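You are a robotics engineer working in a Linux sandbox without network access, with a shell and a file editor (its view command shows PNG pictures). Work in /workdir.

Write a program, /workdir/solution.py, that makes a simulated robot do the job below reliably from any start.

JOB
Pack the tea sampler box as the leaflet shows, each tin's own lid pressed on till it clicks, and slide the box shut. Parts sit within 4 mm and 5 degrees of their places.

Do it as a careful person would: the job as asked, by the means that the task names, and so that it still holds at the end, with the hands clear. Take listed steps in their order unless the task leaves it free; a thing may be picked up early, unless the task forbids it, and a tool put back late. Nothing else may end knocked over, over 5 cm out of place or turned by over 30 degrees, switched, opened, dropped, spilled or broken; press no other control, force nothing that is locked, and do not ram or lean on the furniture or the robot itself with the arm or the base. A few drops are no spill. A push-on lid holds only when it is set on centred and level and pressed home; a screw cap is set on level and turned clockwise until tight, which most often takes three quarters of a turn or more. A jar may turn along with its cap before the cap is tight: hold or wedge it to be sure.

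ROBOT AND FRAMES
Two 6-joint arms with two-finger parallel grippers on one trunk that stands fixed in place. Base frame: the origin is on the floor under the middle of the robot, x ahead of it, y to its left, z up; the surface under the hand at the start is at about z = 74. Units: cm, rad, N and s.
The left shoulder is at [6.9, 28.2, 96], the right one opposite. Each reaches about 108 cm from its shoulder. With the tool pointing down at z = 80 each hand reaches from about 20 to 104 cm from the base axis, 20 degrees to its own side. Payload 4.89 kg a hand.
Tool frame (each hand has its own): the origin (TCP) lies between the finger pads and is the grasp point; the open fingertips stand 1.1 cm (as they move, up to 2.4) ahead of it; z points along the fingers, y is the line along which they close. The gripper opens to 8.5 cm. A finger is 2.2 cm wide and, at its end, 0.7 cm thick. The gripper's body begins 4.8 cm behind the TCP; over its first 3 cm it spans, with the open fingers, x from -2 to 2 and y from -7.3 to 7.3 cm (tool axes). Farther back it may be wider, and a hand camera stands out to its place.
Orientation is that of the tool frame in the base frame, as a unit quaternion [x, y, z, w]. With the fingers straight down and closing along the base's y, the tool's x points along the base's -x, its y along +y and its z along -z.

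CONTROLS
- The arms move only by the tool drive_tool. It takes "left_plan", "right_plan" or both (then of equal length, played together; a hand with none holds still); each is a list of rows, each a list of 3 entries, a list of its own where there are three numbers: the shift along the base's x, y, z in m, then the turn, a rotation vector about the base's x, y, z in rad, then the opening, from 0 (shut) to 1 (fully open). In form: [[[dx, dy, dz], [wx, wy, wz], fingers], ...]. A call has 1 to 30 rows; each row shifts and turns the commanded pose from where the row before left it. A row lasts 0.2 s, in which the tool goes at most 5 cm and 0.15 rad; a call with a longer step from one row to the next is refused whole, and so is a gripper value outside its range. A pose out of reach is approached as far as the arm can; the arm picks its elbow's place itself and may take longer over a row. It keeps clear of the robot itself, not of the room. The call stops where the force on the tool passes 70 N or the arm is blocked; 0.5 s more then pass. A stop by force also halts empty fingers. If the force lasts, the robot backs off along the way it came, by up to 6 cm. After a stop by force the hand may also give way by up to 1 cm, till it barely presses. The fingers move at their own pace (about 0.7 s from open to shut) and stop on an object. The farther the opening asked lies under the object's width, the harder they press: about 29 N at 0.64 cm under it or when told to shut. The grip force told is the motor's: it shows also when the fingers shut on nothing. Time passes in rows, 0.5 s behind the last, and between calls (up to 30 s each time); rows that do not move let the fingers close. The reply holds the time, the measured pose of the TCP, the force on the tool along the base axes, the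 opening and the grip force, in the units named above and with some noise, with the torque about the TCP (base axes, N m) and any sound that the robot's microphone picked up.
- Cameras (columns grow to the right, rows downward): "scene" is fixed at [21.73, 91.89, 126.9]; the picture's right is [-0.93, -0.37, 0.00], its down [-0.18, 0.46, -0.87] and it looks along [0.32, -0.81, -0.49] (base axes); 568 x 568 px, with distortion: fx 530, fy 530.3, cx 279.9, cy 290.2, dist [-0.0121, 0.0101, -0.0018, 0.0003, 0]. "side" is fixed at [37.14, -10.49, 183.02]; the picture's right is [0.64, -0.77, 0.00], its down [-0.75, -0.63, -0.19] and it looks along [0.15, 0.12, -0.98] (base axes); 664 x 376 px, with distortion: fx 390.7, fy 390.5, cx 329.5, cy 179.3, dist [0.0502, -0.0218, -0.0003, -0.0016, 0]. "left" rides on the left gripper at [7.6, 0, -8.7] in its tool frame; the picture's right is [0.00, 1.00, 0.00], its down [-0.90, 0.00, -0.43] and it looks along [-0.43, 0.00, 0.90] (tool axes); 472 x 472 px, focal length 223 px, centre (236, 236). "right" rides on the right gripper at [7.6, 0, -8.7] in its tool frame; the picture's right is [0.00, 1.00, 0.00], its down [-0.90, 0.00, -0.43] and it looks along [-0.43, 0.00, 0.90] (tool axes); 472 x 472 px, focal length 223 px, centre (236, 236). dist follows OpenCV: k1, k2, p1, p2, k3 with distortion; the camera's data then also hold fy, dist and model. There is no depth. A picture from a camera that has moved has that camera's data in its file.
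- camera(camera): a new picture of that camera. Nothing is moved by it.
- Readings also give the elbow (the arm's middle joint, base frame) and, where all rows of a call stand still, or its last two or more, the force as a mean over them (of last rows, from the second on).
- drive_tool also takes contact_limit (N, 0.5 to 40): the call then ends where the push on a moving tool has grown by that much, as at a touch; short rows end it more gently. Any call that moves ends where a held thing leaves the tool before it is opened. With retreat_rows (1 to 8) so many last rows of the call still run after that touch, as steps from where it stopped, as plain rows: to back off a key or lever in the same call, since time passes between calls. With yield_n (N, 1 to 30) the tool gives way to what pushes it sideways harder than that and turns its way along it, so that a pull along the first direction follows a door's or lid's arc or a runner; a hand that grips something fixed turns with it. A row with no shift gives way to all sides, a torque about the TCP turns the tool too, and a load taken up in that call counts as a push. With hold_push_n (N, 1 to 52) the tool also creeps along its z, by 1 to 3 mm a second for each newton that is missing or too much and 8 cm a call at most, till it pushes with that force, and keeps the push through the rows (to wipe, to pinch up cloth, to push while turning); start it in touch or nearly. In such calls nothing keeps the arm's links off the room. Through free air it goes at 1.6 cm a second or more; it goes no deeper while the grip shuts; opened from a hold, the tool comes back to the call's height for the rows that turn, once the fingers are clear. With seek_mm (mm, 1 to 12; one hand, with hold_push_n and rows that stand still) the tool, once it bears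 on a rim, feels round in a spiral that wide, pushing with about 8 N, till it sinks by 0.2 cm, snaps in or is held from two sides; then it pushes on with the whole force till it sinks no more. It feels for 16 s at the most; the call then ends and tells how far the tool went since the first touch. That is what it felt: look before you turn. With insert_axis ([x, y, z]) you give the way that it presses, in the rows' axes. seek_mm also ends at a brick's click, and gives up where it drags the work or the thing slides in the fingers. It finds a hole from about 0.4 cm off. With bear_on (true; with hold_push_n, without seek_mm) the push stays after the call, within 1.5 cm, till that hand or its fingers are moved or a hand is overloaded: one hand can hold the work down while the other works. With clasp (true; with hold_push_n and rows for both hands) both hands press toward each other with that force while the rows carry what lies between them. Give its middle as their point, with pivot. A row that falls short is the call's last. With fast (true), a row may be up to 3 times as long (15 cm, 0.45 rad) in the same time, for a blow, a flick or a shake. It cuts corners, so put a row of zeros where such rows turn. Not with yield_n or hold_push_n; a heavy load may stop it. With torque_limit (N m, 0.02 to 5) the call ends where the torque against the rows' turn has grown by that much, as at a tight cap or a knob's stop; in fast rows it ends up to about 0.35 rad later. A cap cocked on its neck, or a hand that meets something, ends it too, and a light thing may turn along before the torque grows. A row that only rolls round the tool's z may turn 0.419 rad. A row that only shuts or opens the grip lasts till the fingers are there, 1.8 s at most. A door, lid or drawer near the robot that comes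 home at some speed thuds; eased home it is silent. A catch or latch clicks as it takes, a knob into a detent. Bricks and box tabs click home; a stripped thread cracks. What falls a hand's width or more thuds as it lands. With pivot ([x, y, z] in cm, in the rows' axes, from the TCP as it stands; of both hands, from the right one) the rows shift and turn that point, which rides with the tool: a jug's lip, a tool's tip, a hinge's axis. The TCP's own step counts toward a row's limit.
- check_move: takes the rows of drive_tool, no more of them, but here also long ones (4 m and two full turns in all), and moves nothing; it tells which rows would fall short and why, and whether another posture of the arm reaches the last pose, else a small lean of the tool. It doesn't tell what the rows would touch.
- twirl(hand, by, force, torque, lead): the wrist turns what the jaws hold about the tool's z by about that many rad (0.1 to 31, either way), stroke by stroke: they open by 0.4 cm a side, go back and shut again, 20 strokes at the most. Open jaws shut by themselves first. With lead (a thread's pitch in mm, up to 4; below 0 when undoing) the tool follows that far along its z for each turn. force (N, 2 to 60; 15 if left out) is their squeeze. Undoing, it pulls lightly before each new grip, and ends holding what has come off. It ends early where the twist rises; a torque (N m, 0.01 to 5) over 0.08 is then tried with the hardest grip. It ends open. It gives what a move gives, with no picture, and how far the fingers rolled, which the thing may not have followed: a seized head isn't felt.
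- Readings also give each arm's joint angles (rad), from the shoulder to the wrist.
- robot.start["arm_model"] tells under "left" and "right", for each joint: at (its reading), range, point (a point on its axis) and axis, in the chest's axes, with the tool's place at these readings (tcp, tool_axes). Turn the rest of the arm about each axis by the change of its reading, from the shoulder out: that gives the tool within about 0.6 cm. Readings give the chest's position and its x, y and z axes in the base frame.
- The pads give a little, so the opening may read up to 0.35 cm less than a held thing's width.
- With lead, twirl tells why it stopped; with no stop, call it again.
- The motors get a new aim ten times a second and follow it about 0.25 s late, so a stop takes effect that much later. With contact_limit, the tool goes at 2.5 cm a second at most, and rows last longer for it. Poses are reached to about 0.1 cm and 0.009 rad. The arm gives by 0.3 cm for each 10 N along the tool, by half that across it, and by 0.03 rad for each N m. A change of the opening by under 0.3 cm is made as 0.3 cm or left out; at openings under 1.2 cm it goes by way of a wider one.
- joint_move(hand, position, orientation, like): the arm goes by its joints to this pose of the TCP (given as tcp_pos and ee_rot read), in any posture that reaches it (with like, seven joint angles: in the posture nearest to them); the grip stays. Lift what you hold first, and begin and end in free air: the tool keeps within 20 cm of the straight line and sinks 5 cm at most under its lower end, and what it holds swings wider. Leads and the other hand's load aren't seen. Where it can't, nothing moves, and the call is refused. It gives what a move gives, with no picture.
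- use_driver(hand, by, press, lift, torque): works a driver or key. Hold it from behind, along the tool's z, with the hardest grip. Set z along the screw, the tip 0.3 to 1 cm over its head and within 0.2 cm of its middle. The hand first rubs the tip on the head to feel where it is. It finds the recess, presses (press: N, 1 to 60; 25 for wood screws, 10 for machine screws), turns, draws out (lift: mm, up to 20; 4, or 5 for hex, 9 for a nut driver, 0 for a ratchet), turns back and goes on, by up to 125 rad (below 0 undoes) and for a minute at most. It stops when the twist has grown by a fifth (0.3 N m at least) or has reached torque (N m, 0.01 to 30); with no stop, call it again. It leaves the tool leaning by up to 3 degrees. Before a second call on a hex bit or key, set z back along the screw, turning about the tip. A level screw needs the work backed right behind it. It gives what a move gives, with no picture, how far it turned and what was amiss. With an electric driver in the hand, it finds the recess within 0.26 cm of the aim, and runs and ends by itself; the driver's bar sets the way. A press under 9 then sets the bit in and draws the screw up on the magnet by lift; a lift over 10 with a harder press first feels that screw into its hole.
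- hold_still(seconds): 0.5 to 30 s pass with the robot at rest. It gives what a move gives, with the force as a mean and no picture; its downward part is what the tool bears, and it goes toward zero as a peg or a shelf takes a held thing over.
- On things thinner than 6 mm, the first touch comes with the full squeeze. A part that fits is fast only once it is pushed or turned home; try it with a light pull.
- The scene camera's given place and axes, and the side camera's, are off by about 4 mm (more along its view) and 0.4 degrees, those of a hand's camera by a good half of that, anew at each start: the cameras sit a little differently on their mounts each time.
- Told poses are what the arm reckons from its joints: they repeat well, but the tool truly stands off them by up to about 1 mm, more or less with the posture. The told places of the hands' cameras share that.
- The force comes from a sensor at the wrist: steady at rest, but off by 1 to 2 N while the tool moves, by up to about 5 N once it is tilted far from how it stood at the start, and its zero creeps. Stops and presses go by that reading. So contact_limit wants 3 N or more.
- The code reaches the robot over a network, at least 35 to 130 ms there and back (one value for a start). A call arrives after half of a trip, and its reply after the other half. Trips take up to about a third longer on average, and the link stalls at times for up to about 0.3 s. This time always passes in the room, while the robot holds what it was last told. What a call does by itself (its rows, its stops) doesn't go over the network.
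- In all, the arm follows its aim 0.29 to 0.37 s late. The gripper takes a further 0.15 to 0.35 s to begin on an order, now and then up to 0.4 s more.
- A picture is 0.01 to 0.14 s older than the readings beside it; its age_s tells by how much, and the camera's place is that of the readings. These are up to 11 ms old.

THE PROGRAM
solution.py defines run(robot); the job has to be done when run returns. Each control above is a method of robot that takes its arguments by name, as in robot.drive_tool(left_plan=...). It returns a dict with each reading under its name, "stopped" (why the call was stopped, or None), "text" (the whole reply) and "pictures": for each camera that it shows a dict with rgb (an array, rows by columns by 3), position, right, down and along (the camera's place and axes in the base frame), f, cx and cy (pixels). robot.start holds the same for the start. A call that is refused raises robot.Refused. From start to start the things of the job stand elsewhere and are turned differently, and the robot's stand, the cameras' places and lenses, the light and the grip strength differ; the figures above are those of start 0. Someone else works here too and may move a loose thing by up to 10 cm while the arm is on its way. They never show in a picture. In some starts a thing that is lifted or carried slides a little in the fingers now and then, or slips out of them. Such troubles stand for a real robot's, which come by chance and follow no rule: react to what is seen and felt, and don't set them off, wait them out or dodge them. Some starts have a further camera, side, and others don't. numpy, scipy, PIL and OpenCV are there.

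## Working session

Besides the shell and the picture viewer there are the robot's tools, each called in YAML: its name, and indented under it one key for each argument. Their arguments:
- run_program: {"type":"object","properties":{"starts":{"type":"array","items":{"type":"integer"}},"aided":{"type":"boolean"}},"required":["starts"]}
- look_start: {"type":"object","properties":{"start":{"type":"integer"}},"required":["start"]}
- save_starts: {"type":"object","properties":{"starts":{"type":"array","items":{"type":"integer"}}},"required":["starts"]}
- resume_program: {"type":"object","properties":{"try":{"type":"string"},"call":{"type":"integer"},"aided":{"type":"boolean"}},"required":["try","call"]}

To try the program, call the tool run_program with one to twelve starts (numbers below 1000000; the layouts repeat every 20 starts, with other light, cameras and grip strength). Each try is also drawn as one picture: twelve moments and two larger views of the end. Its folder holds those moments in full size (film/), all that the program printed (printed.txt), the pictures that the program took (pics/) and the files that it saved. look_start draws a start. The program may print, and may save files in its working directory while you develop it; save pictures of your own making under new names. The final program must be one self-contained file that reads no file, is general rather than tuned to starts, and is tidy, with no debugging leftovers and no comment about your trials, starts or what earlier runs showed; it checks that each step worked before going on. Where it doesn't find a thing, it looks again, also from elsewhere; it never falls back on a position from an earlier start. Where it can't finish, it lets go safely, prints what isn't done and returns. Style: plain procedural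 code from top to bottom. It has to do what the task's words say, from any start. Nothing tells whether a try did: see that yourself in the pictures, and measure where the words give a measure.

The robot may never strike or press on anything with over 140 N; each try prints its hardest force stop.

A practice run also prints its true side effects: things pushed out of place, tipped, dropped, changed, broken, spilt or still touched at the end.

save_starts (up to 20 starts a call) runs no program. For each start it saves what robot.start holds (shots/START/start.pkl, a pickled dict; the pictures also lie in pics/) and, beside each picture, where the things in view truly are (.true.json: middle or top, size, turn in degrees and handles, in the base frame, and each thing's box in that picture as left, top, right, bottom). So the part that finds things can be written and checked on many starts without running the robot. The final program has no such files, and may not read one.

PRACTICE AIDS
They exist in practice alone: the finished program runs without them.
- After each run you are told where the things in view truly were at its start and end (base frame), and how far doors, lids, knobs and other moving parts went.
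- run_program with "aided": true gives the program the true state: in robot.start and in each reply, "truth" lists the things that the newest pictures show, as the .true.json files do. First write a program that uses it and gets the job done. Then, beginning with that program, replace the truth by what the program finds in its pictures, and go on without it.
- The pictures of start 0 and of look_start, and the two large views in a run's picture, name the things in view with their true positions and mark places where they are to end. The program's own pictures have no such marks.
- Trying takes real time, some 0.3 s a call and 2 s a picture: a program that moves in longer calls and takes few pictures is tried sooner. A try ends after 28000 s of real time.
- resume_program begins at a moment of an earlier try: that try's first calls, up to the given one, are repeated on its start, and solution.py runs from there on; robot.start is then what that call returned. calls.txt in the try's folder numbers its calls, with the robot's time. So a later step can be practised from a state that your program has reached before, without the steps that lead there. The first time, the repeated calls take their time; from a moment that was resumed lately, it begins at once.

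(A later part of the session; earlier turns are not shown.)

run_program:
  starts: [60,67,68,71,77,79,81,87,90,91,92,93]
  aided: true

```text
start 60: the program ran to its end; ended at 1514 s after 931 calls; force stops 0; side effects: none; picture: runs/050_start60/film.png
truly, at the start (base frame, cm): sampler box middle [62.8, 6.7, 77.1], turned -89.0 degrees; long divider middle [57.3, -24.5, 76.4], turned -92.0 degrees; short divider middle [45.3, -23.9, 76.4], turned -92.0 degrees; short divider middle [49.3, -24.1, 76.4], turned -92.0 degrees; short divider middle [53.3, -24.2, 76.4], turned -92.0 degrees; rooibos tin middle [66.4, 31.2, 75.9], turned -167.0 degrees; mint tin middle [58.8, 24.6, 75.9], turned 95.0 degrees; hibiscus tin middle [76.0, 7.2, 75.9], turned 117.0 degrees; blue pea tin middle [73.5, 23.3, 75.9], turned -38.0 degrees; fennel tin middle [58.8, 33.3, 75.9], turned -58.0 degrees; cacao tin middle [81.4, 33.3, 75.9], turned -127.0 degrees; caddy scoop middle [69.8, -12.2, 74.9], turned 135.0 degrees; sliding lid middle [44.1, 8.8, 74.9], turned -90.0 degrees; rooibos lid middle [76.7, 43.8, 74.6], turned 2.0 degrees; mint lid middle [41.2, 31.0, 74.6], turned 12.0 degrees; hibiscus lid middle [46.0, 50.3, 74.6], turned 15.0 degrees
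truly, at the end (base frame, cm): sampler box middle [64.0, 6.8, 77.1], turned -93.0 degrees; long divider middle [64.1, 8.5, 76.4], turned -93.0 degrees; short divider middle [63.7, 0.6, 76.4], turned 177.0 degrees; short divider middle [64.0, 6.3, 76.4], turned 177.0 degrees; short divider middle [64.3, 12.1, 76.4], turned 177.0 degrees; rooibos tin middle [67.2, 14.7, 76.5], turned -129.0 degrees; mint tin middle [72.6, 11.9, 76.3], turned 87.0 degrees; hibiscus tin middle [76.0, 7.2, 75.9], turned 117.0 degrees; blue pea tin middle [61.4, 15.2, 76.5], turned -83.0 degrees; fennel tin middle [58.8, 33.3, 75.9], turned -58.0 degrees; cacao tin middle [81.4, 33.3, 75.9], turned -127.0 degrees; caddy scoop middle [69.8, -12.2, 74.9], turned 135.0 degrees; sliding lid middle [44.1, 8.8, 74.9], turned -90.0 degrees; rooibos lid middle [76.7, 43.8, 74.6], turned 2.0 degrees; mint lid middle [41.2, 31.0, 74.6], turned 12.0 degrees; hibiscus lid middle [46.0, 50.3, 74.6], turned 15.0 degrees
Trying again: the mint tin slipped out of the fingers.
Giving up: cannot pack the mint tin.
Not packed: mint tin, fennel tin, hibiscus tin, cacao tin, rooibos cap, blue pea cap, mint cap, fennel cap, hibiscus cap, cacao cap, scoop, sliding lid.
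calls 931 clock 1513.6
off:

start 67: the program ran to its end; ended at 961 s after 593 calls; force stops 0; side effects: none; picture: runs/050_start67/film.png
truly, at the start (base frame, cm): sampler box middle [57.0, 0.1, 77.1], turned -73.0 degrees; long divider middle [43.4, -23.1, 76.4], turned -88.0 degrees; short divider middle [31.4, -23.4, 76.4], turned -88.0 degrees; short divider middle [35.4, -23.3, 76.4], turned -88.0 degrees; short divider middle [39.4, -23.2, 76.4], turned -88.0 degrees; rooibos tin middle [57.2, 23.8, 75.9], turned 67.0 degrees; mint tin middle [70.5, 19.7, 75.9], turned -165.0 degrees; hibiscus tin middle [33.4, 22.8, 75.9], turned 88.0 degrees; blue pea tin middle [49.2, 33.3, 75.9], turned -150.0 degrees; fennel tin middle [45.1, 22.2, 75.9], turned 9.0 degrees; cacao tin middle [64.1, 33.8, 75.9], turned 12.0 degrees; caddy scoop middle [61.0, -20.9, 74.9], turned -123.0 degrees; sliding lid middle [35.7, 5.3, 74.9], turned -104.0 degrees; rooibos lid middle [45.5, 45.9, 74.6], turned -100.0 degrees; mint lid middle [29.6, 37.4, 74.6], turned -15.0 degrees; hibiscus lid middle [33.4, 29.4, 74.6], turned -96.0 degrees
truly, at the end (base frame, cm): sampler box middle [56.9, 0.4, 77.1], turned -83.0 degrees; long divider middle [56.7, 2.2, 76.4], turned -83.0 degrees; short divider middle [57.7, -5.8, 76.4], turned -173.0 degrees; short divider middle [57.0, -0.1, 76.4], turned -173.0 degrees; short divider middle [56.2, 5.7, 76.4], turned -173.0 degrees; rooibos tin middle [59.0, 8.9, 76.5], turned 114.0 degrees; mint tin middle [59.6, 3.2, 76.5], turned -159.0 degrees; hibiscus tin middle [60.3, -2.7, 76.5], turned 94.0 degrees; blue pea tin middle [53.1, 8.2, 76.5], turned 172.0 degrees; fennel tin middle [53.8, 2.6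, 76.5], turned 16.0 degrees; cacao tin middle [54.7, -3.4, 76.5], turned 16.0 degrees; caddy scoop middle [58.0, -8.9, 75.5], turned -83.0 degrees; sliding lid middle [57.0, 0.3, 80.1], turned -83.0 degrees; rooibos lid middle [59.0, 8.9, 78.2], turned -52.0 degrees; mint lid middle [59.6, 3.2, 78.2], turned -9.0 degrees; hibiscus lid middle [60.3, -2.7, 78.2], turned -91.0 degrees
Trying again: the fingers missed the hibiscus tin.
The box is packed and shut.
calls 593 clock 960.8
off: cactin 0.27

start 68: the program ran to its end; ended at 833 s after 516 calls; force stops 0; side effects: none; picture: runs/050_start68/film.png
truly, at the start (base frame, cm): sampler box middle [61.9, -11.0, 77.1], turned 72.0 degrees; long divider middle [47.9, -32.2, 76.4], turned -95.0 degrees; short divider middle [35.9, -31.1, 76.4], turned -95.0 degrees; short divider middle [39.9, -31.4, 76.4], turned -95.0 degrees; short divider middle [43.9, -31.8, 76.4], turned -95.0 degrees; rooibos tin middle [34.1, 24.5, 75.9], turned -138.0 degrees; mint tin middle [77.3, 26.9, 75.9], turned 78.0 degrees; hibiscus tin middle [67.7, 21.7, 75.9], turned 34.0 degrees; blue pea tin middle [64.6, 8.4, 75.9], turned 160.0 degrees; fennel tin middle [58.2, 16.0, 75.9], turned -87.0 degrees; cacao tin middle [49.0, 38.3, 75.9], turned -65.0 degrees; caddy scoop middle [60.2, -28.0, 74.9], turned 85.0 degrees; sliding lid middle [40.9, -5.3, 74.9], turned -85.0 degrees; rooibos lid middle [69.4, 33.3, 74.6], turned -94.0 degrees; mint lid middle [58.6, 33.0, 74.6], turned -87.0 degrees; hibiscus lid middle [39.1, 40.1, 74.6], turned -133.0 degrees
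truly, at the end (base frame, cm): sampler box middle [61.7, -11.5, 77.1], turned 72.0 degrees; long divider middle [61.1, -13.1, 76.4], turned 72.0 degrees; short divider middle [63.6, -5.5, 76.4], turned -18.0 degrees; short divider middle [61.8, -11.0, 76.4], turned -18.0 degrees; short divider middle [60.0, -16.6, 76.4], turned -18.0 degrees; rooibos tin middle [56.4, -18.5, 76.5], turned -111.0 degrees; mint tin middle [58.1, -12.9, 76.5], turned 62.0 degrees; hibiscus tin middle [60.0, -7.4, 76.5], turned 15.0 degrees; blue pea tin middle [61.8, -20.4, 76.5], turned 99.0 degrees; fennel tin middle [63.7, -14.7, 76.5], turned -104.0 degrees; cacao tin middle [65.5, -9.2, 76.5], turned -81.0 degrees; caddy scoop middle [64.6, -2.6, 75.5], turned 72.0 degrees; sliding lid middle [61.8, -11.3, 80.1], turned 72.0 degrees; rooibos lid middle [56.4, -18.5, 78.2], turned -71.0 degrees; mint lid middle [58.1, -12.9, 78.2], turned -105.0 degrees; hibiscus lid middle [60.0, -7.4, 78.2], turned -150.0 degrees
The box is packed and shut.
calls 516 clock 832.6
off:

start 71: the program ran to its end; ended at 798 s after 501 calls; force stops 0; side effects: none; picture: runs/050_start71/film.png
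truly, at the start (base frame, cm): sampler box middle [61.8, -6.8, 77.1], turned -88.0 degrees; long divider middle [54.4, -36.4, 76.4], turned -64.0 degrees; short divider middle [43.6, -41.6, 76.4], turned -64.0 degrees; short divider middle [47.2, -39.8, 76.4], turned -64.0 degrees; short divider middle [50.8, -38.1, 76.4], turned -64.0 degrees; rooibos tin middle [73.0, 6.2, 75.9], turned -162.0 degrees; mint tin middle [63.3, 9.9, 75.9], turned -34.0 degrees; hibiscus tin middle [77.7, 29.4, 75.9], turned -57.0 degrees; blue pea tin middle [58.8, 25.1, 75.9], turned -143.0 degrees; fennel tin middle [82.3, 17.2, 75.9], turned 146.0 degrees; cacao tin middle [67.2, 38.8, 75.9], turned 144.0 degrees; caddy scoop middle [65.9, -26.6, 74.9], turned 100.0 degrees; sliding lid middle [43.4, -14.5, 74.9], turned -88.0 degrees; rooibos lid middle [54.2, 34.0, 74.6], turned 136.0 degrees; mint lid middle [41.5, 37.5, 74.6], turned 149.0 degrees; hibiscus lid middle [37.8, 11.7, 74.6], turned -124.0 degrees
truly, at the end (base frame, cm): sampler box middle [62.1, -6.5, 77.1], turned -88.0 degrees; long divider middle [62.0, -4.7, 76.4], turned -88.0 degrees; short divider middle [62.2, -12.8, 76.4], turned 2.0 degrees; short divider middle [62.1, -7.0, 76.4], turned 2.0 degrees; short divider middle [61.9, -1.2, 76.4], turned 2.0 degrees; rooibos tin middle [64.9, 1.8, 76.5], turned -118.0 degrees; mint tin middle [65.0, -4.2, 76.5], turned 59.0 degrees; hibiscus tin middle [65.2, -9.9, 76.5], turned -56.0 degrees; blue pea tin middle [59.0, 1.5, 76.5], turned 177.0 degrees; fennel tin middle [59.2, -4.3, 76.5], turned 148.0 degrees; cacao tin middle [59.4, -10.1, 76.5], turned 145.0 degrees; caddy scoop middle [62.3, -15.7, 75.5], turned -88.0 degrees; sliding lid middle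 [62.0, -6.6, 80.1], turned -88.0 degrees; rooibos lid middle [64.9, 1.8, 78.2], turned 180.0 degrees; mint lid middle [65.0, -4.2, 78.2], turned 152.0 degrees; hibiscus lid middle [65.2, -9.9, 78.2], turned -123.0 degrees
The box is packed and shut.
calls 501 clock 797.7
off:

start 77: the program ran to its end; ended at 865 s after 552 calls; force stops 0; side effects: none; picture: runs/050_start77/film.png
truly, at the start (base frame, cm): sampler box middle [61.4, 5.9, 77.1], turned -89.0 degrees; long divider middle [47.8, -31.9, 76.4], turned -95.0 degrees; short divider middle [35.9, -30.7, 76.4], turned -95.0 degrees; short divider middle [39.9, -31.1, 76.4], turned -95.0 degrees; short divider middle [43.8, -31.4, 76.4], turned -95.0 degrees; rooibos tin middle [45.8, 42.7, 75.9], turned 165.0 degrees; mint tin middle [36.9, 30.7, 75.9], turned 37.0 degrees; hibiscus tin middle [66.7, 45.8, 75.9], turned 147.0 degrees; blue pea tin middle [54.5, 32.7, 75.9], turned -110.0 degrees; fennel tin middle [55.4, 24.8, 75.9], turned 175.0 degrees; cacao tin middle [47.3, 24.8, 75.9], turned 54.0 degrees; caddy scoop middle [48.9, -18.7, 74.9], turned -74.0 degrees; sliding lid middle [39.4, 3.5, 74.9], turned -23.0 degrees; rooibos lid middle [57.3, 44.0, 74.6], turned 107.0 degrees; mint lid middle [37.0, 21.9, 74.6], turned 109.0 degrees; hibiscus lid middle [30.0, 50.7, 74.6], turned 79.0 degrees
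truly, at the end (base frame, cm): sampler box middle [61.6, 6.7, 77.1], turned -89.0 degrees; long divider middle [61.6, 8.4, 76.4], turned -89.0 degrees; short divider middle [61.6, 0.4, 76.4], turned -179.0 degrees; short divider middle [61.5, 6.2, 76.4], turned -179.0 degrees; short divider middle [61.5, 12.0, 76.4], turned -179.0 degrees; rooibos tin middle [64.5, 15.0, 76.5], turned -146.0 degrees; mint tin middle [64.6, 9.1, 76.5], turned 39.0 degrees; hibiscus tin middle [64.6, 3.4, 76.5], turned 149.0 degrees; blue pea tin middle [58.5, 14.9, 76.5], turned 117.0 degrees; fennel tin middle [58.7, 9.2, 76.5], turned 173.0 degrees; cacao tin middle [58.8, 3.2, 76.5], turned 55.0 degrees; caddy scoop middle [61.8, -2.8, 75.5], turned -88.0 degrees; sliding lid middle [61.5, 6.5, 80.1], turned -89.0 degrees; rooibos lid middle [64.5, 15.0, 78.2], turned 150.0 degrees; mint lid middle [64.6, 9.1, 78.2], turned 109.0 degrees; hibiscus lid middle [64.6, 3.4, 78.2], turned 79.0 degrees
The box is packed and shut.
calls 552 clock 865.4
off: cadoop 0.30

start 79: the program ran to its end; ended at 904 s after 550 calls; force stops 0; side effects: none; picture: runs/050_start79/film.png
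truly, at the start (base frame, cm): sampler box middle [67.3, 0.5, 77.1], turned -83.0 degrees; long divider middle [59.5, -27.4, 76.4], turned -115.0 degrees; short divider middle [48.7, -22.1, 76.4], turned -115.0 degrees; short divider middle [52.3, -23.9, 76.4], turned -115.0 degrees; short divider middle [55.9, -25.6, 76.4], turned -115.0 degrees; rooibos tin middle [67.0, 27.3, 75.9], turned 12.0 degrees; mint tin middle [57.6, 28.5, 75.9], turned 58.0 degrees; hibiscus tin middle [54.0, 50.9, 75.9], turned -13.0 degrees; blue pea tin middle [69.1, 34.3, 75.9], turned -100.0 degrees; fennel tin middle [85.0, 21.1, 75.9], turned 57.0 degrees; cacao tin middle [48.4, 18.9, 75.9], turned -12.0 degrees; caddy scoop middle [70.8, -29.4, 74.9], turned -144.0 degrees; sliding lid middle [46.1, 0.1, 74.9], turned -97.0 degrees; rooibos lid middle [40.9, 45.2, 74.6], turned -68.0 degrees; mint lid middle [57.6, 40.2, 74.6], turned 113.0 degrees; hibiscus lid middle [45.5, 26.5, 74.6], turned 58.0 degrees
truly, at the end (base frame, cm): sampler box middle [67.3, 0.8, 77.1], turned -83.0 degrees; long divider middle [67.1, 2.5, 76.4], turned -83.0 degrees; short divider middle [68.1, -5.5, 76.4], turned -173.0 degrees; short divider middle [67.4, 0.3, 76.4], turned -173.0 degrees; short divider middle [66.6, 6.0, 76.4], turned -173.0 degrees; rooibos tin middle [69.2, 9.4, 76.5], turned 60.0 degrees; mint tin middle [69.8, 3.7, 76.5], turned 68.0 degrees; hibiscus tin middle [70.7, -2.4, 76.5], turned -3.0 degrees; blue pea tin middle [63.5, 8.6, 76.5], turned -134.0 degrees; fennel tin middle [64.0, 3.0, 76.5], turned 66.0 degrees; cacao tin middle [64.9, -3.1, 76.5], turned -2.0 degrees; caddy scoop middle [68.5, -8.5, 75.5], turned -83.0 degrees; sliding lid middle [67.3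, 0.6, 80.1], turned -83.0 degrees; rooibos lid middle [69.2, 9.4, 78.2], turned -19.0 degrees; mint lid middle [69.8, 3.7, 78.2], turned 120.0 degrees; hibiscus lid middle [70.7, -2.4, 78.2], turned 61.0 degrees
The box is packed and shut.
calls 550 clock 904.0
off:

start 81: the program ran to its end; ended at 964 s after 617 calls; force stops 0; side effects: none; picture: runs/050_start81/film.png
truly, at the start (base frame, cm): sampler box middle [73.3, -10.3, 77.1], turned -14.0 degrees; long divider middle [66.0, -30.6, 76.4], turned -75.0 degrees; short divider middle [54.4, -33.6, 76.4], turned -75.0 degrees; short divider middle [58.3, -32.6, 76.4], turned -75.0 degrees; short divider middle [62.1, -31.5, 76.4], turned -75.0 degrees; rooibos tin middle [78.6, 4.5, 75.9], turned -28.0 degrees; mint tin middle [71.1, 37.4, 75.9], turned 148.0 degrees; hibiscus tin middle [68.6, 5.1, 75.9], turned 153.0 degrees; blue pea tin middle [93.9, 21.8, 75.9], turned 131.0 degrees; fennel tin middle [61.7, 26.0, 75.9], turned -144.0 degrees; cacao tin middle [83.5, 16.7, 75.9], turned -36.0 degrees; caddy scoop middle [81.0, -29.1, 74.9], turned -94.0 degrees; sliding lid middle [50.3, -8.0, 74.9], turned -85.0 degrees; rooibos lid middle [49.9, 24.6, 74.6], turned 159.0 degrees; mint lid middle [75.9, 23.3, 74.6], turned -90.0 degrees; hibiscus lid middle [46.1, 15.1, 74.6], turned -159.0 degrees
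truly, at the end (base frame, cm): sampler box middle [73.2, -9.8, 77.1], turned -75.0 degrees; long divider middle [72.7, -8.1, 76.4], turned -75.0 degrees; short divider middle [74.8, -15.9, 76.4], turned 15.0 degrees; short divider middle [73.3, -10.2, 76.4], turned 15.0 degrees; short divider middle [71.8, -4.7, 76.4], turned 15.0 degrees; rooibos tin middle [73.9, -1.2, 76.5], turned 122.0 degrees; mint tin middle [75.4, -6.8, 76.5], turned 165.0 degrees; hibiscus tin middle [77.0, -12.3, 76.5], turned 78.0 degrees; blue pea tin middle [68.1, -2.7, 76.5], turned -35.0 degrees; fennel tin middle [69.8, -8.2, 76.5], turned -129.0 degrees; cacao tin middle [71.4, -13.8, 76.5], turned -20.0 degrees; caddy scoop middle [75.8, -18.8, 75.5], turned -74.0 degrees; sliding lid middle [73.2, -10.0, 80.1], turned -75.0 degrees; rooibos lid middle [73.9, -1.2, 78.2], turned -101.0 degrees; mint lid middle [75.4, -6.8, 78.2], turned -75.0 degrees; hibiscus lid middle [77.0, -12.3, 78.2], turned -143.0 degrees
Trying again: the fingers missed the rooibos cap.
The box is packed and shut.
calls 617 clock 964.3
off:

start 87: the program ran to its end; ended at 874 s after 542 calls; force stops 0; side effects: none; picture: runs/050_start87/film.png
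truly, at the start (base frame, cm): sampler box middle [57.0, 0.1, 77.1], turned -73.0 degrees; long divider middle [43.4, -23.1, 76.4], turned -88.0 degrees; short divider middle [31.4, -23.4, 76.4], turned -88.0 degrees; short divider middle [35.4, -23.3, 76.4], turned -88.0 degrees; short divider middle [39.4, -23.2, 76.4], turned -88.0 degrees; rooibos tin middle [57.2, 23.8, 75.9], turned 67.0 degrees; mint tin middle [70.5, 19.7, 75.9], turned -165.0 degrees; hibiscus tin middle [33.4, 22.8, 75.9], turned 88.0 degrees; blue pea tin middle [49.2, 33.3, 75.9], turned -150.0 degrees; fennel tin middle [45.1, 22.2, 75.9], turned 9.0 degrees; cacao tin middle [64.1, 33.8, 75.9], turned 12.0 degrees; caddy scoop middle [61.0, -20.9, 74.9], turned -123.0 degrees; sliding lid middle [35.7, 5.3, 74.9], turned -104.0 degrees; rooibos lid middle [45.5, 45.9, 74.6], turned -100.0 degrees; mint lid middle [29.6, 37.4, 74.6], turned -15.0 degrees; hibiscus lid middle [33.4, 29.4, 74.6], turned -96.0 degrees
truly, at the end (base frame, cm): sampler box middle [59.4, 8.4, 77.1], turned -86.0 degrees; long divider middle [59.2, 10.1, 76.4], turned -86.0 degrees; short divider middle [59.8, 2.1, 76.4], turned -176.0 degrees; short divider middle [59.4, 7.9, 76.4], turned -176.0 degrees; short divider middle [59.0, 13.7, 76.4], turned -176.0 degrees; rooibos tin middle [61.7, 17.1, 76.5], turned -158.0 degrees; mint tin middle [62.1, 11.0, 76.5], turned -162.0 degrees; hibiscus tin middle [62.6, 5.2, 76.5], turned 92.0 degrees; blue pea tin middle [55.9, 16.4, 76.5], turned 169.0 degrees; fennel tin middle [56.3, 10.7, 76.5], turned 14.0 degrees; cacao tin middle [56.9, 4.7, 76.5], turned 14.0 degrees; caddy scoop middle [60.2, -0.9, 75.5], turned -85.0 degrees; sliding lid middle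 [59.3, 8.2, 80.1], turned -86.0 degrees; rooibos lid middle [61.7, 17.1, 78.2], turned -54.0 degrees; mint lid middle [62.1, 11.0, 78.2], turned -13.0 degrees; hibiscus lid middle [62.6, 5.2, 78.2], turned -92.0 degrees
The box is packed and shut.
calls 542 clock 874.0
off: rootin 0.32 roolid 0.32

start 90: the program ran to its end; ended at 1025 s after 602 calls; force stops 0; side effects: none; picture: runs/050_start90/film.png
truly, at the start (base frame, cm): sampler box middle [61.7, 3.1, 77.1], turned 88.0 degrees; long divider middle [60.6, -21.4, 76.4], turned -106.0 degrees; short divider middle [49.1, -18.0, 76.4], turned -106.0 degrees; short divider middle [52.9, -19.1, 76.4], turned -106.0 degrees; short divider middle [56.8, -20.2, 76.4], turned -106.0 degrees; rooibos tin middle [64.1, 41.8, 75.9], turned 73.0 degrees; mint tin middle [75.2, 27.0, 75.9], turned 165.0 degrees; hibiscus tin middle [76.4, 35.0, 75.9], turned -151.0 degrees; blue pea tin middle [76.0, 8.1, 75.9], turned -87.0 degrees; fennel tin middle [59.6, 51.8, 75.9], turned 138.0 degrees; cacao tin middle [72.3, 43.2, 75.9], turned -110.0 degrees; caddy scoop middle [44.4, -33.4, 74.9], turned -52.0 degrees; sliding lid middle [45.4, 4.0, 74.9], turned -90.0 degrees; rooibos lid middle [58.5, 21.7, 74.6], turned 53.0 degrees; mint lid middle [46.2, 22.6, 74.6], turned 93.0 degrees; hibiscus lid middle [52.5, 30.5, 74.6], turned 166.0 degrees
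truly, at the end (base frame, cm): sampler box middle [61.7, 2.7, 77.1], turned 87.0 degrees; long divider middle [61.7, 1.0, 76.4], turned 87.0 degrees; short divider middle [62.0, 9.0, 76.4], turned 177.0 degrees; short divider middle [61.8, 3.2, 76.4], turned 177.0 degrees; short divider middle [61.5, -2.6, 76.4], turned 177.0 degrees; rooibos tin middle [58.7, -5.4, 76.5], turned -22.0 degrees; mint tin middle [58.8, 0.4, 76.5], turned 164.0 degrees; hibiscus tin middle [59.0, 6.2, 76.5], turned -155.0 degrees; blue pea tin middle [64.4, -5.7, 76.5], turned -132.0 degrees; fennel tin middle [64.6, 0.0, 76.5], turned 133.0 degrees; cacao tin middle [64.8, 5.9, 76.5], turned -113.0 degrees; caddy scoop middle [62.0, 12.2, 75.5], turned 87.0 degrees; sliding lid middle [61.8, 2.9, 80.1], turned 87.0 degrees; rooibos lid middle [58.7, -5.4, 78.2], turned -176.0 degrees; mint lid middle [58.8, 0.4, 78.2], turned 91.0 degrees; hibiscus lid middle [59.0, 6.2, 78.2], turned 175.0 degrees
Trying again: the rooibos tin slipped out of the fingers.
The box is packed and shut.
calls 602 clock 1025.4
off: rootin 0.33 roolid 0.33 cadoop 0.36

start 91: the program ran to its end; ended at 790 s after 511 calls; force stops 0; side effects: none; picture: runs/050_start91/film.png
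truly, at the start (base frame, cm): sampler box middle [61.8, -6.8, 77.1], turned -88.0 degrees; long divider middle [54.4, -36.4, 76.4], turned -64.0 degrees; short divider middle [43.6, -41.6, 76.4], turned -64.0 degrees; short divider middle [47.2, -39.8, 76.4], turned -64.0 degrees; short divider middle [50.8, -38.1, 76.4], turned -64.0 degrees; rooibos tin middle [73.0, 6.2, 75.9], turned -162.0 degrees; mint tin middle [63.3, 9.9, 75.9], turned -34.0 degrees; hibiscus tin middle [77.6, 29.5, 75.9], turned -57.0 degrees; blue pea tin middle [58.8, 25.1, 75.9], turned -143.0 degrees; fennel tin middle [82.3, 17.2, 75.9], turned 146.0 degrees; cacao tin middle [67.2, 38.9, 75.9], turned 144.0 degrees; caddy scoop middle [65.9, -26.6, 74.9], turned 100.0 degrees; sliding lid middle [43.4, -14.5, 74.9], turned -88.0 degrees; rooibos lid middle [54.2, 34.0, 74.6], turned 136.0 degrees; mint lid middle [41.5, 37.6, 74.6], turned 149.0 degrees; hibiscus lid middle [37.8, 11.7, 74.6], turned -124.0 degrees
truly, at the end (base frame, cm): sampler box middle [61.9, -6.4, 77.1], turned -88.0 degrees; long divider middle [61.8, -4.7, 76.4], turned -88.0 degrees; short divider middle [62.1, -12.7, 76.4], turned 2.0 degrees; short divider middle [61.8, -6.9, 76.4], turned 2.0 degrees; short divider middle [61.6, -1.1, 76.4], turned 2.0 degrees; rooibos tin middle [64.6, 1.7, 76.5], turned -118.0 degrees; mint tin middle [64.7, -4.1, 76.5], turned 59.0 degrees; hibiscus tin middle [64.9, -9.9, 76.5], turned -56.0 degrees; blue pea tin middle [58.8, 1.5, 76.5], turned 177.0 degrees; fennel tin middle [58.9, -4.1, 76.5], turned 149.0 degrees; cacao tin middle [59.2, -10.1, 76.5], turned 146.0 degrees; caddy scoop middle [62.3, -15.8, 75.5], turned -86.0 degrees; sliding lid middle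 [61.9, -6.6, 80.1], turned -88.0 degrees; rooibos lid middle [64.6, 1.7, 78.2], turned 180.0 degrees; mint lid middle [64.7, -4.1, 78.2], turned 153.0 degrees; hibiscus lid middle [64.9, -9.9, 78.2], turned -124.0 degrees
The box is packed and shut.
calls 511 clock 790.0
off:

start 92: the program ran to its end; ended at 852 s after 545 calls; force stops 0; side effects: none; picture: runs/050_start92/film.png
truly, at the start (base frame, cm): sampler box middle [61.4, 1.6, 77.1], turned -81.0 degrees; long divider middle [55.5, -33.1, 76.4], turned -89.0 degrees; short divider middle [43.5, -33.2, 76.4], turned -89.0 degrees; short divider middle [47.5, -33.2, 76.4], turned -89.0 degrees; short divider middle [51.5, -33.1, 76.4], turned -89.0 degrees; rooibos tin middle [55.1, 31.1, 75.9], turned -16.0 degrees; mint tin middle [83.1, 25.0, 75.9], turned -95.0 degrees; hibiscus tin middle [75.5, 11.0, 75.9], turned -105.0 degrees; blue pea tin middle [65.3, 21.5, 75.9], turned 73.0 degrees; fennel tin middle [53.3, 22.3, 75.9], turned 177.0 degrees; cacao tin middle [65.8, 31.1, 75.9], turned -125.0 degrees; caddy scoop middle [66.4, -25.5, 74.9], turned -23.0 degrees; sliding lid middle [44.6, -11.4, 74.9], turned -85.0 degrees; rooibos lid middle [50.5, 40.4, 74.6], turned 118.0 degrees; mint lid middle [46.2, 9.1, 74.6], turned -109.0 degrees; hibiscus lid middle [40.6, 36.8, 74.6], turned 177.0 degrees
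truly, at the end (base frame, cm): sampler box middle [61.3, 2.1, 77.1], turned -81.0 degrees; long divider middle [61.0, 3.8, 76.4], turned -80.0 degrees; short divider middle [62.3, -4.2, 76.4], turned 9.0 degrees; short divider middle [61.3, 1.6, 76.4], turned 10.0 degrees; short divider middle [60.4, 7.3, 76.4], turned 9.0 degrees; rooibos tin middle [62.9, 10.7, 76.5], turned 41.0 degrees; mint tin middle [63.9, 5.1, 76.5], turned -88.0 degrees; hibiscus tin middle [64.8, -0.9, 76.5], turned -95.0 degrees; blue pea tin middle [57.2, 9.6, 76.5], turned 41.0 degrees; fennel tin middle [58.2, 3.8, 76.5], turned -174.0 degrees; cacao tin middle [59.1, -1.8, 76.5], turned -116.0 degrees; caddy scoop middle [62.8, -7.1, 75.5], turned -78.0 degrees; sliding lid middle [61.3, 1.9, 80.1], turned -81.0 degrees; rooibos lid middle [62.9, 10.7, 78.2], turned 171.0 degrees; mint lid middle [63.9, 5.1, 78.2], turned -99.0 degrees; hibiscus lid middle [64.8, -0.9, 78.2], turned -172.0 degrees
Trying again: the fennel tin slipped out of the fingers.
The box is packed and shut.
calls 545 clock 852.4
off: fentin 0.26

start 93: the program ran to its end; ended at 773 s after 499 calls; force stops 0; side effects: none; picture: runs/050_start93/film.png
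truly, at the start (base frame, cm): sampler box middle [70.5, 5.3, 77.1], turned -92.0 degrees; long divider middle [65.5, -26.2, 76.4], turned -89.0 degrees; short divider middle [53.5, -26.4, 76.4], turned -89.0 degrees; short divider middle [57.5, -26.3, 76.4], turned -89.0 degrees; short divider middle [61.5, -26.2, 76.4], turned -89.0 degrees; rooibos tin middle [70.1, 27.4, 75.9], turned -174.0 degrees; mint tin middle [85.1, 48.7, 75.9], turned -145.0 degrees; hibiscus tin middle [84.0, 36.1, 75.9], turned -70.0 degrees; blue pea tin middle [66.1, 37.7, 75.9], turned -96.0 degrees; fennel tin middle [81.6, 9.8, 75.9], turned -79.0 degrees; cacao tin middle [51.0, 30.7, 75.9], turned -64.0 degrees; caddy scoop middle [81.1, -18.6, 74.9], turned 69.0 degrees; sliding lid middle [53.2, 1.4, 74.9], turned -89.0 degrees; rooibos lid middle [74.8, 36.2, 74.6], turned 69.0 degrees; mint lid middle [59.4, 22.3, 74.6], turned -154.0 degrees; hibiscus lid middle [55.0, 44.7, 74.6], turned 50.0 degrees
truly, at the end (base frame, cm): sampler box middle [70.7, 5.6, 77.1], turned -92.0 degrees; long divider middle [70.7, 7.3, 76.4], turned -92.0 degrees; short divider middle [70.4, -0.7, 76.4], turned 178.0 degrees; short divider middle [70.6, 5.1, 76.4], turned 178.0 degrees; short divider middle [70.8, 10.9, 76.4], turned 178.0 degrees; rooibos tin middle [74.1, 13.7, 76.5], turned -131.0 degrees; mint tin middle [73.7, 7.8, 76.5], turned -148.0 degrees; hibiscus tin middle [73.5, 1.9, 76.5], turned -71.0 degrees; blue pea tin middle [68.2, 13.9, 76.5], turned -143.0 degrees; fennel tin middle [68.0, 7.9, 76.5], turned -83.0 degrees; cacao tin middle [67.8, 2.2, 76.5], turned -65.0 degrees; caddy scoop middle [70.3, -3.8, 75.5], turned -93.0 degrees; sliding lid middle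 [70.7, 5.4, 80.1], turned -92.0 degrees; rooibos lid middle [74.1, 13.7, 78.2], turned 111.0 degrees; mint lid middle [73.7, 7.8, 78.2], turned -156.0 degrees; hibiscus lid middle [73.5, 1.9, 78.2], turned 47.0 degrees
The box is packed and shut.
calls 499 clock 772.6
off:
```

```bash
cd /workdir && ls && wc -l src/*.py && cat runs/050_start60/log.txt | tail -120
```

```text
__pycache__
ba.py
build.sh
dev
e.py
geo.py
lib0.py
m1.py
m2.py
m3.py
m4.py
m5.py
m6.py
mont.py
par.sh
pics
runs
shots
solution.py
src
src_v1
start0
summ.py
t1.py
t10.py
t11.py
t12.py
t13.py
t14.py
t15.py
t16.py
t17.py
t18.py
t19.py
t2.py
t20.py
t21.py
t22.py
t23.py
t24.py
t25.py
t26.py
t27.py
t28.py
t29.py
t3.py
t30.py
t31.py
t32.py
t4.py
t5.py
t6.py
t7.py
t8.py
t9.py
t_cal.py
t_cal2.py
v
   55 src/a_head.py
  304 src/b_geom.py
  261 src/c_arm.py
  160 src/d_vision.py
  404 src/e_search.py
  265 src/f_grip.py
  303 src/g_steps.py
   77 src/h_run.py
 1829 total
  #322 found 16s 0.46 base[71.11 12.05 76.3 ] box[-5.3  8.2  2.3] tilt 91 yaw 88
#322 t=484 lift_lying_tin ['mint tin']
  #325 l lim 4.0 box[-5.14 -0.69  6.9 ] F[-0.1  0.5  0.1] w0.0  
  #326 l lim 10.0 box[-5.05  1.54  8.33] F[-0.6  0.2 -0.5] w0.0  
  #333 refind_box FILLED_BOX 0.97 [-0. -0.  0.  0.  0. -0.]
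  #335 l lim 8.0 box[-5.12  2.03  7.47] F[-2.5 -0.7  1. ] w4.4  
  #336 l lim 6.0 box[-5.12  2.05  7.34] F[-1.1  0.1 -0.8] w4.45 row 4 (left hand): TOUCH 
  #337 l lim 10.0 box[-5.06  2.12 12.26] F[-0.1  0.1 -0.6] w4.45  
#337 t=530 relocate ['mint tin']
#337 t=530 survey []
  box [63.04  6.66 74.  ] -89.8 lost {'mint tin'}
  #389 refind_box FILLED_BOX 0.96 [-0.02 -0.02  0.    0.    0.    0.11]
  #389 found 12s 0.50 base[71.08 12.05 76.33] box[-5.33  8.1   2.32] tilt 91 yaw -88
#389 t=593 lift_lying_tin ['mint tin']
  #392 l lim 4.0 box[-5.28 -0.6   6.95] F[-0.1 -0.2 -0.3] w0.0  
  #393 l lim 10.0 box[-5.25  1.58  8.41] F[-0.2  0.3 -0.4] w0.0  
  #400 refind_box FILLED_BOX 0.98 [0. 0. 0. 0. 0. 0.]
  #402 l lim 8.0 box[-5.26  2.18  7.53] F[-2.4 -0.8  1.1] w4.45  
  #403 l lim 6.0 box[-5.25  2.11  7.28] F[-1.9  0.3 -1.4] w4.4 row 4 (left hand): TOUCH 
  #404 l lim 10.0 box[-5.23  2.15 12.33] F[-0.2  0.1 -0.7] w4.45  
#404 t=638 relocate ['mint tin']
#404 t=638 survey []
  box [63.17  6.67 74.  ] -90.3 lost {'mint tin'}
  #454 refind_box FILLED_BOX 0.95 [-0.03 -0.01  0.    0.    0.    0.17]
  #454 found 12s 0.47 base[71.14 12.01 76.26] box[-5.32  7.97  2.26] tilt 90 yaw 86
#454 t=700 lift_lying_tin ['mint tin']
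  #457 l lim 4.0 box[-5.16 -0.71  6.94] F[-0.1  0.1  0. ] w0.0  
  #458 l lim 10.0 box[-5.1   1.56  8.38] F[-0.5  0.1 -0.5] w0.0  
  #465 refind_box FILLED_BOX 0.98 [ 0. -0.  0.  0.  0.  0.]
  #467 l lim 8.0 box[-5.15  2.04  7.47] F[-2.4 -0.6  0.5] w4.4  
  #468 l lim 6.0 box[-5.16  2.04  7.25] F[-1.8 -0.3 -0.9] w4.4 row 4 (left hand): TOUCH 
  #469 l lim 10.0 box[-5.16  2.09 12.23] F[-0.4  0.1 -0.1] w4.45  
#469 t=747 relocate ['mint tin']
#469 t=747 survey []
  box [63.26  6.68 74.  ] -90.5 lost {'mint tin'}
  #519 refind_box FILLED_BOX 0.95 [-0.03 -0.02  0.    0.    0.    0.16]
  #519 found 12s 0.44 base[71.25 12.   76.25] box[-5.33  7.98  2.25] tilt 90 yaw 85
#519 t=810 lift_lying_tin ['mint tin']
  #522 l lim 4.0 box[-5.22 -0.7   6.99] F[-0.2 -0.4  0. ] w0.0  
  #523 l lim 10.0 box[-5.3   1.5   8.45] F[ 0.1 -0.1 -0.4] w0.0  
  #530 refind_box FILLED_BOX 0.97 [-0. -0.  0.  0.  0. -0.]
  #532 l lim 8.0 box[-5.29  2.06  7.53] F[-2.6 -0.4  0.2] w4.37  
  #533 l lim 6.0 box[-5.26  2.02  7.26] F[-1.1  0.  -0.5] w4.4 row 5 (left hand): TOUCH 
  #534 l lim 10.0 box[-5.24  2.04 12.27] F[ 0.1  0.  -0.5] w4.4  
#534 t=857 relocate ['mint tin']
#534 t=857 survey []
  #537 TRUE long divider (-0.00 0.10 z2.4 t0 y0); blue pea tin (-0.10 0.10 z2.5 t0)
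  box [63.32  6.67 74.  ] -90.6 lost {'mint tin'}
  #586 refind_box FILLED_BOX 0.96 [-0.04 -0.03  0.    0.    0.    0.11]
  #586 found 11s 0.44 base[71.33 11.98 76.24] box[-5.33  7.99  2.24] tilt 90 yaw 86
#586 t=920 lift_lying_tin ['mint tin']
  #589 l lim 4.0 box[-5.33 -0.63  6.98] F[-0.1 -0.1  0.3] w0.0  
  #590 l lim 10.0 box[-5.4   1.55  8.43] F[ 0.1  0.  -0.1] w0.0  
  #597 refind_box FILLED_BOX 0.98 [ 0. -0.  0.  0.  0.  0.]
  #599 l lim 8.0 box[-5.32  2.11  7.52] F[-2.6 -0.5 -0.7] w4.37  
  #600 l lim 6.0 box[-5.32  2.13  7.36] F[-1.5 -0.2 -0.3] w4.37 row 4 (left hand): TOUCH 
  #601 l lim 10.0 box[-5.31  2.13 12.32] F[-0.1  0.  -0.8] w4.4  
#601 t=966 relocate ['mint tin']
#601 t=966 survey []
  #604 TRUE short divider0.5 (0.10 0.11 z2.4 t0 y-90); blue pea tin (0.05 -0.04 z2.5 t0)
  box [63.4   6.71 74.  ] -90.8 lost {'mint tin'}
  #651 refind_box FILLED_BOX 0.95 [-0.02 -0.02  0.    0.    0.    0.06]
  #651 found 11s 0.46 base[71.43 11.97 76.27] box[-5.36  7.98  2.26] tilt 91 yaw 86
#651 t=1027 lift_lying_tin ['mint tin']
  #654 l lim 4.0 box[-5.34 -0.58  6.92] F[-0.1 -0.3  0.2] w0.0  
  #655 l lim 10.0 box[-5.42  1.58  8.41] F[ 0.2 -0.4 -0.4] w0.0  
  #662 refind_box FILLED_BOX 0.98 [0. 0. 0. 0. 0. 0.]
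  #664 l lim 8.0 box[-5.42  2.18  7.53] F[-2.4 -0.2  1.2] w4.31  
  #665 l lim 6.0 box[-5.41  2.16  7.31] F[-1.9 -0.2 -0.9] w4.31 row 4 (left hand): TOUCH 
  #666 l lim 10.0 box[-5.41  2.15 12.29] F[ 0.1 -0.5 -0.5] w4.37  
#666 t=1072 relocate ['mint tin']
#666 t=1072 survey []
  box [63.52  6.73 74.  ] -91.3 lost {'mint tin'}
  #716 refind_box FILLED_BOX 0.96 [-0.02 -0.02  0.    0.    0.    0.12]
  #716 found 11s 0.44 base[71.6  11.95 76.25] box[-5.37  7.99  2.25] tilt 90 yaw -90
#716 t=1135 lift_lying_tin ['mint tin']
  #719 l lim 4.0 box[-5.43 -0.58  6.94] F[ 0.1 -0.2  0.2] w0.0  
  #720 l lim 10.0 box[-5.49  1.63  8.34] F[-0.1  0.1 -0.3] w0.0  
  #727 refind_box FILLED_BOX 0.97 [-0. -0.  0.  0.  0. -0.]
  #729 l lim 8.0 box[-5.46  2.19  7.5 ] F[-2.   0.4  1.5] w4.45  
  #730 l lim 6.0 box[-5.43  2.19  7.31] F[-1.6 -0.3 -0.9] w4.4 row 4 (left hand): TOUCH 
  #731 l lim 10.0 box[-5.49  2.25 12.29] F[ 0.1 -0.2 -0.3] w4.45  
#731 t=1182 relocate ['mint tin']
#731 t=1182 survey []
  #734 TRUE short divider6.3 (-0.00 0.12 z2.4 t0 y-90)
  box [63.7   6.74 74.  ] -91.9 lost {'mint tin'}
  #781 refind_box FILLED_BOX 0.96 [-0.02 -0.01  0.    0.    0.    0.17]
  #781 found 11s 0.45 base[71.83 11.94 76.27] box[-5.42  7.98  2.27] tilt 91 yaw -81
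#781 t=1242 lift_lying_tin ['mint tin']
  #784 l lim 4.0 box[-5.46 -0.59  6.91] F[ 0.6 -0.1 -0.1] w0.0  
  #785 l lim 10.0 box[-5.55  1.65  8.36] F[ 0.6  0.2 -0.3] w0.0  
  #792 refind_box FILLED_BOX 0.98 [0. 0. 0. 0. 0. 0.]
  #794 l lim 8.0 box[-5.52  2.19  7.48] F[-2.5 -0.7  1. ] w4.4  
  #795 l lim 6.0 box[-5.51  2.17  7.38] F[-0.7  0.  -0.4] w4.4 row 4 (left hand): TOUCH 
  #796 l lim 10.0 box[-5.57  2.29 12.32] F[ 0.2  0.  -0.8] w4.4  
#796 t=1288 relocate ['mint tin']
#796 t=1288 survey []
  box [63.86  6.77 74.  ] -92.4 lost {'mint tin'}
  #848 refind_box FILLED_BOX 0.95 [-0.03 -0.01  0.    0.    0.    0.1 ]
  #848 found 12s 0.51 base[72.03 11.9  76.28] box[-5.43  7.96  2.28] tilt 91 yaw -91
#848 t=1353 lift_lying_tin ['mint tin']
  #851 l lim 4.0 box[-5.28 -0.63  6.92] F[0.1 0.  0. ] w0.0  
  #852 l lim 10.0 box[-5.2   1.66  8.38] F[ 0.5  0.  -0.5] w0.0  
  #859 refind_box FILLED_BOX 0.98 [ 0.  0.  0.  0.  0. -0.]
  #861 l lim 8.0 box[-5.23  2.12  7.51] F[-2.   0.   0.2] w4.4  
  #862 l lim 6.0 box[-5.23  2.15  7.33] F[-2.2 -0.2 -0.3] w4.4 row 4 (left hand): TOUCH 
  #863 l lim 10.0 box[-5.21  2.21 12.28] F[ 0.1  0.  -0.1] w4.4  
#863 t=1399 relocate ['mint tin']
#863 t=1399 survey []
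  box [64.02  6.78 74.  ] -92.9 lost {'mint tin'}
  #915 refind_box FILLED_BOX 0.97 [-0.04 -0.03  0.    0.    0.    0.16]
  #915 found 12s 0.44 base[72.24 11.89 76.24] box[-5.47  7.99  2.24] tilt 90 yaw -88
#915 t=1464 lift_lying_tin ['mint tin']
  #918 l lim 4.0 box[-5.38 -0.7   7.  ] F[ 0.2  0.3 -0.1] w0.0  
  #919 l lim 10.0 box[-5.35  1.49  8.43] F[ 0.2  0.1 -0.6] w0.0  
  #926 refind_box FILLED_BOX 0.98 [ 0. -0.  0.  0.  0.  0.]
  #928 l lim 8.0 box[-5.37  2.1   7.53] F[-1.4 -0.2  0.4] w4.31  
  #929 l lim 6.0 box[-5.38  2.07  7.36] F[-1.1 -0.2 -0.3] w4.31 row 4 (left hand): TOUCH 
  #930 l lim 10.0 box[-5.34  2.09 12.34] F[-0.1  0.2 -0.3] w4.37  
  #930 TROUBLE in pack: cannot pack the mint tin
```

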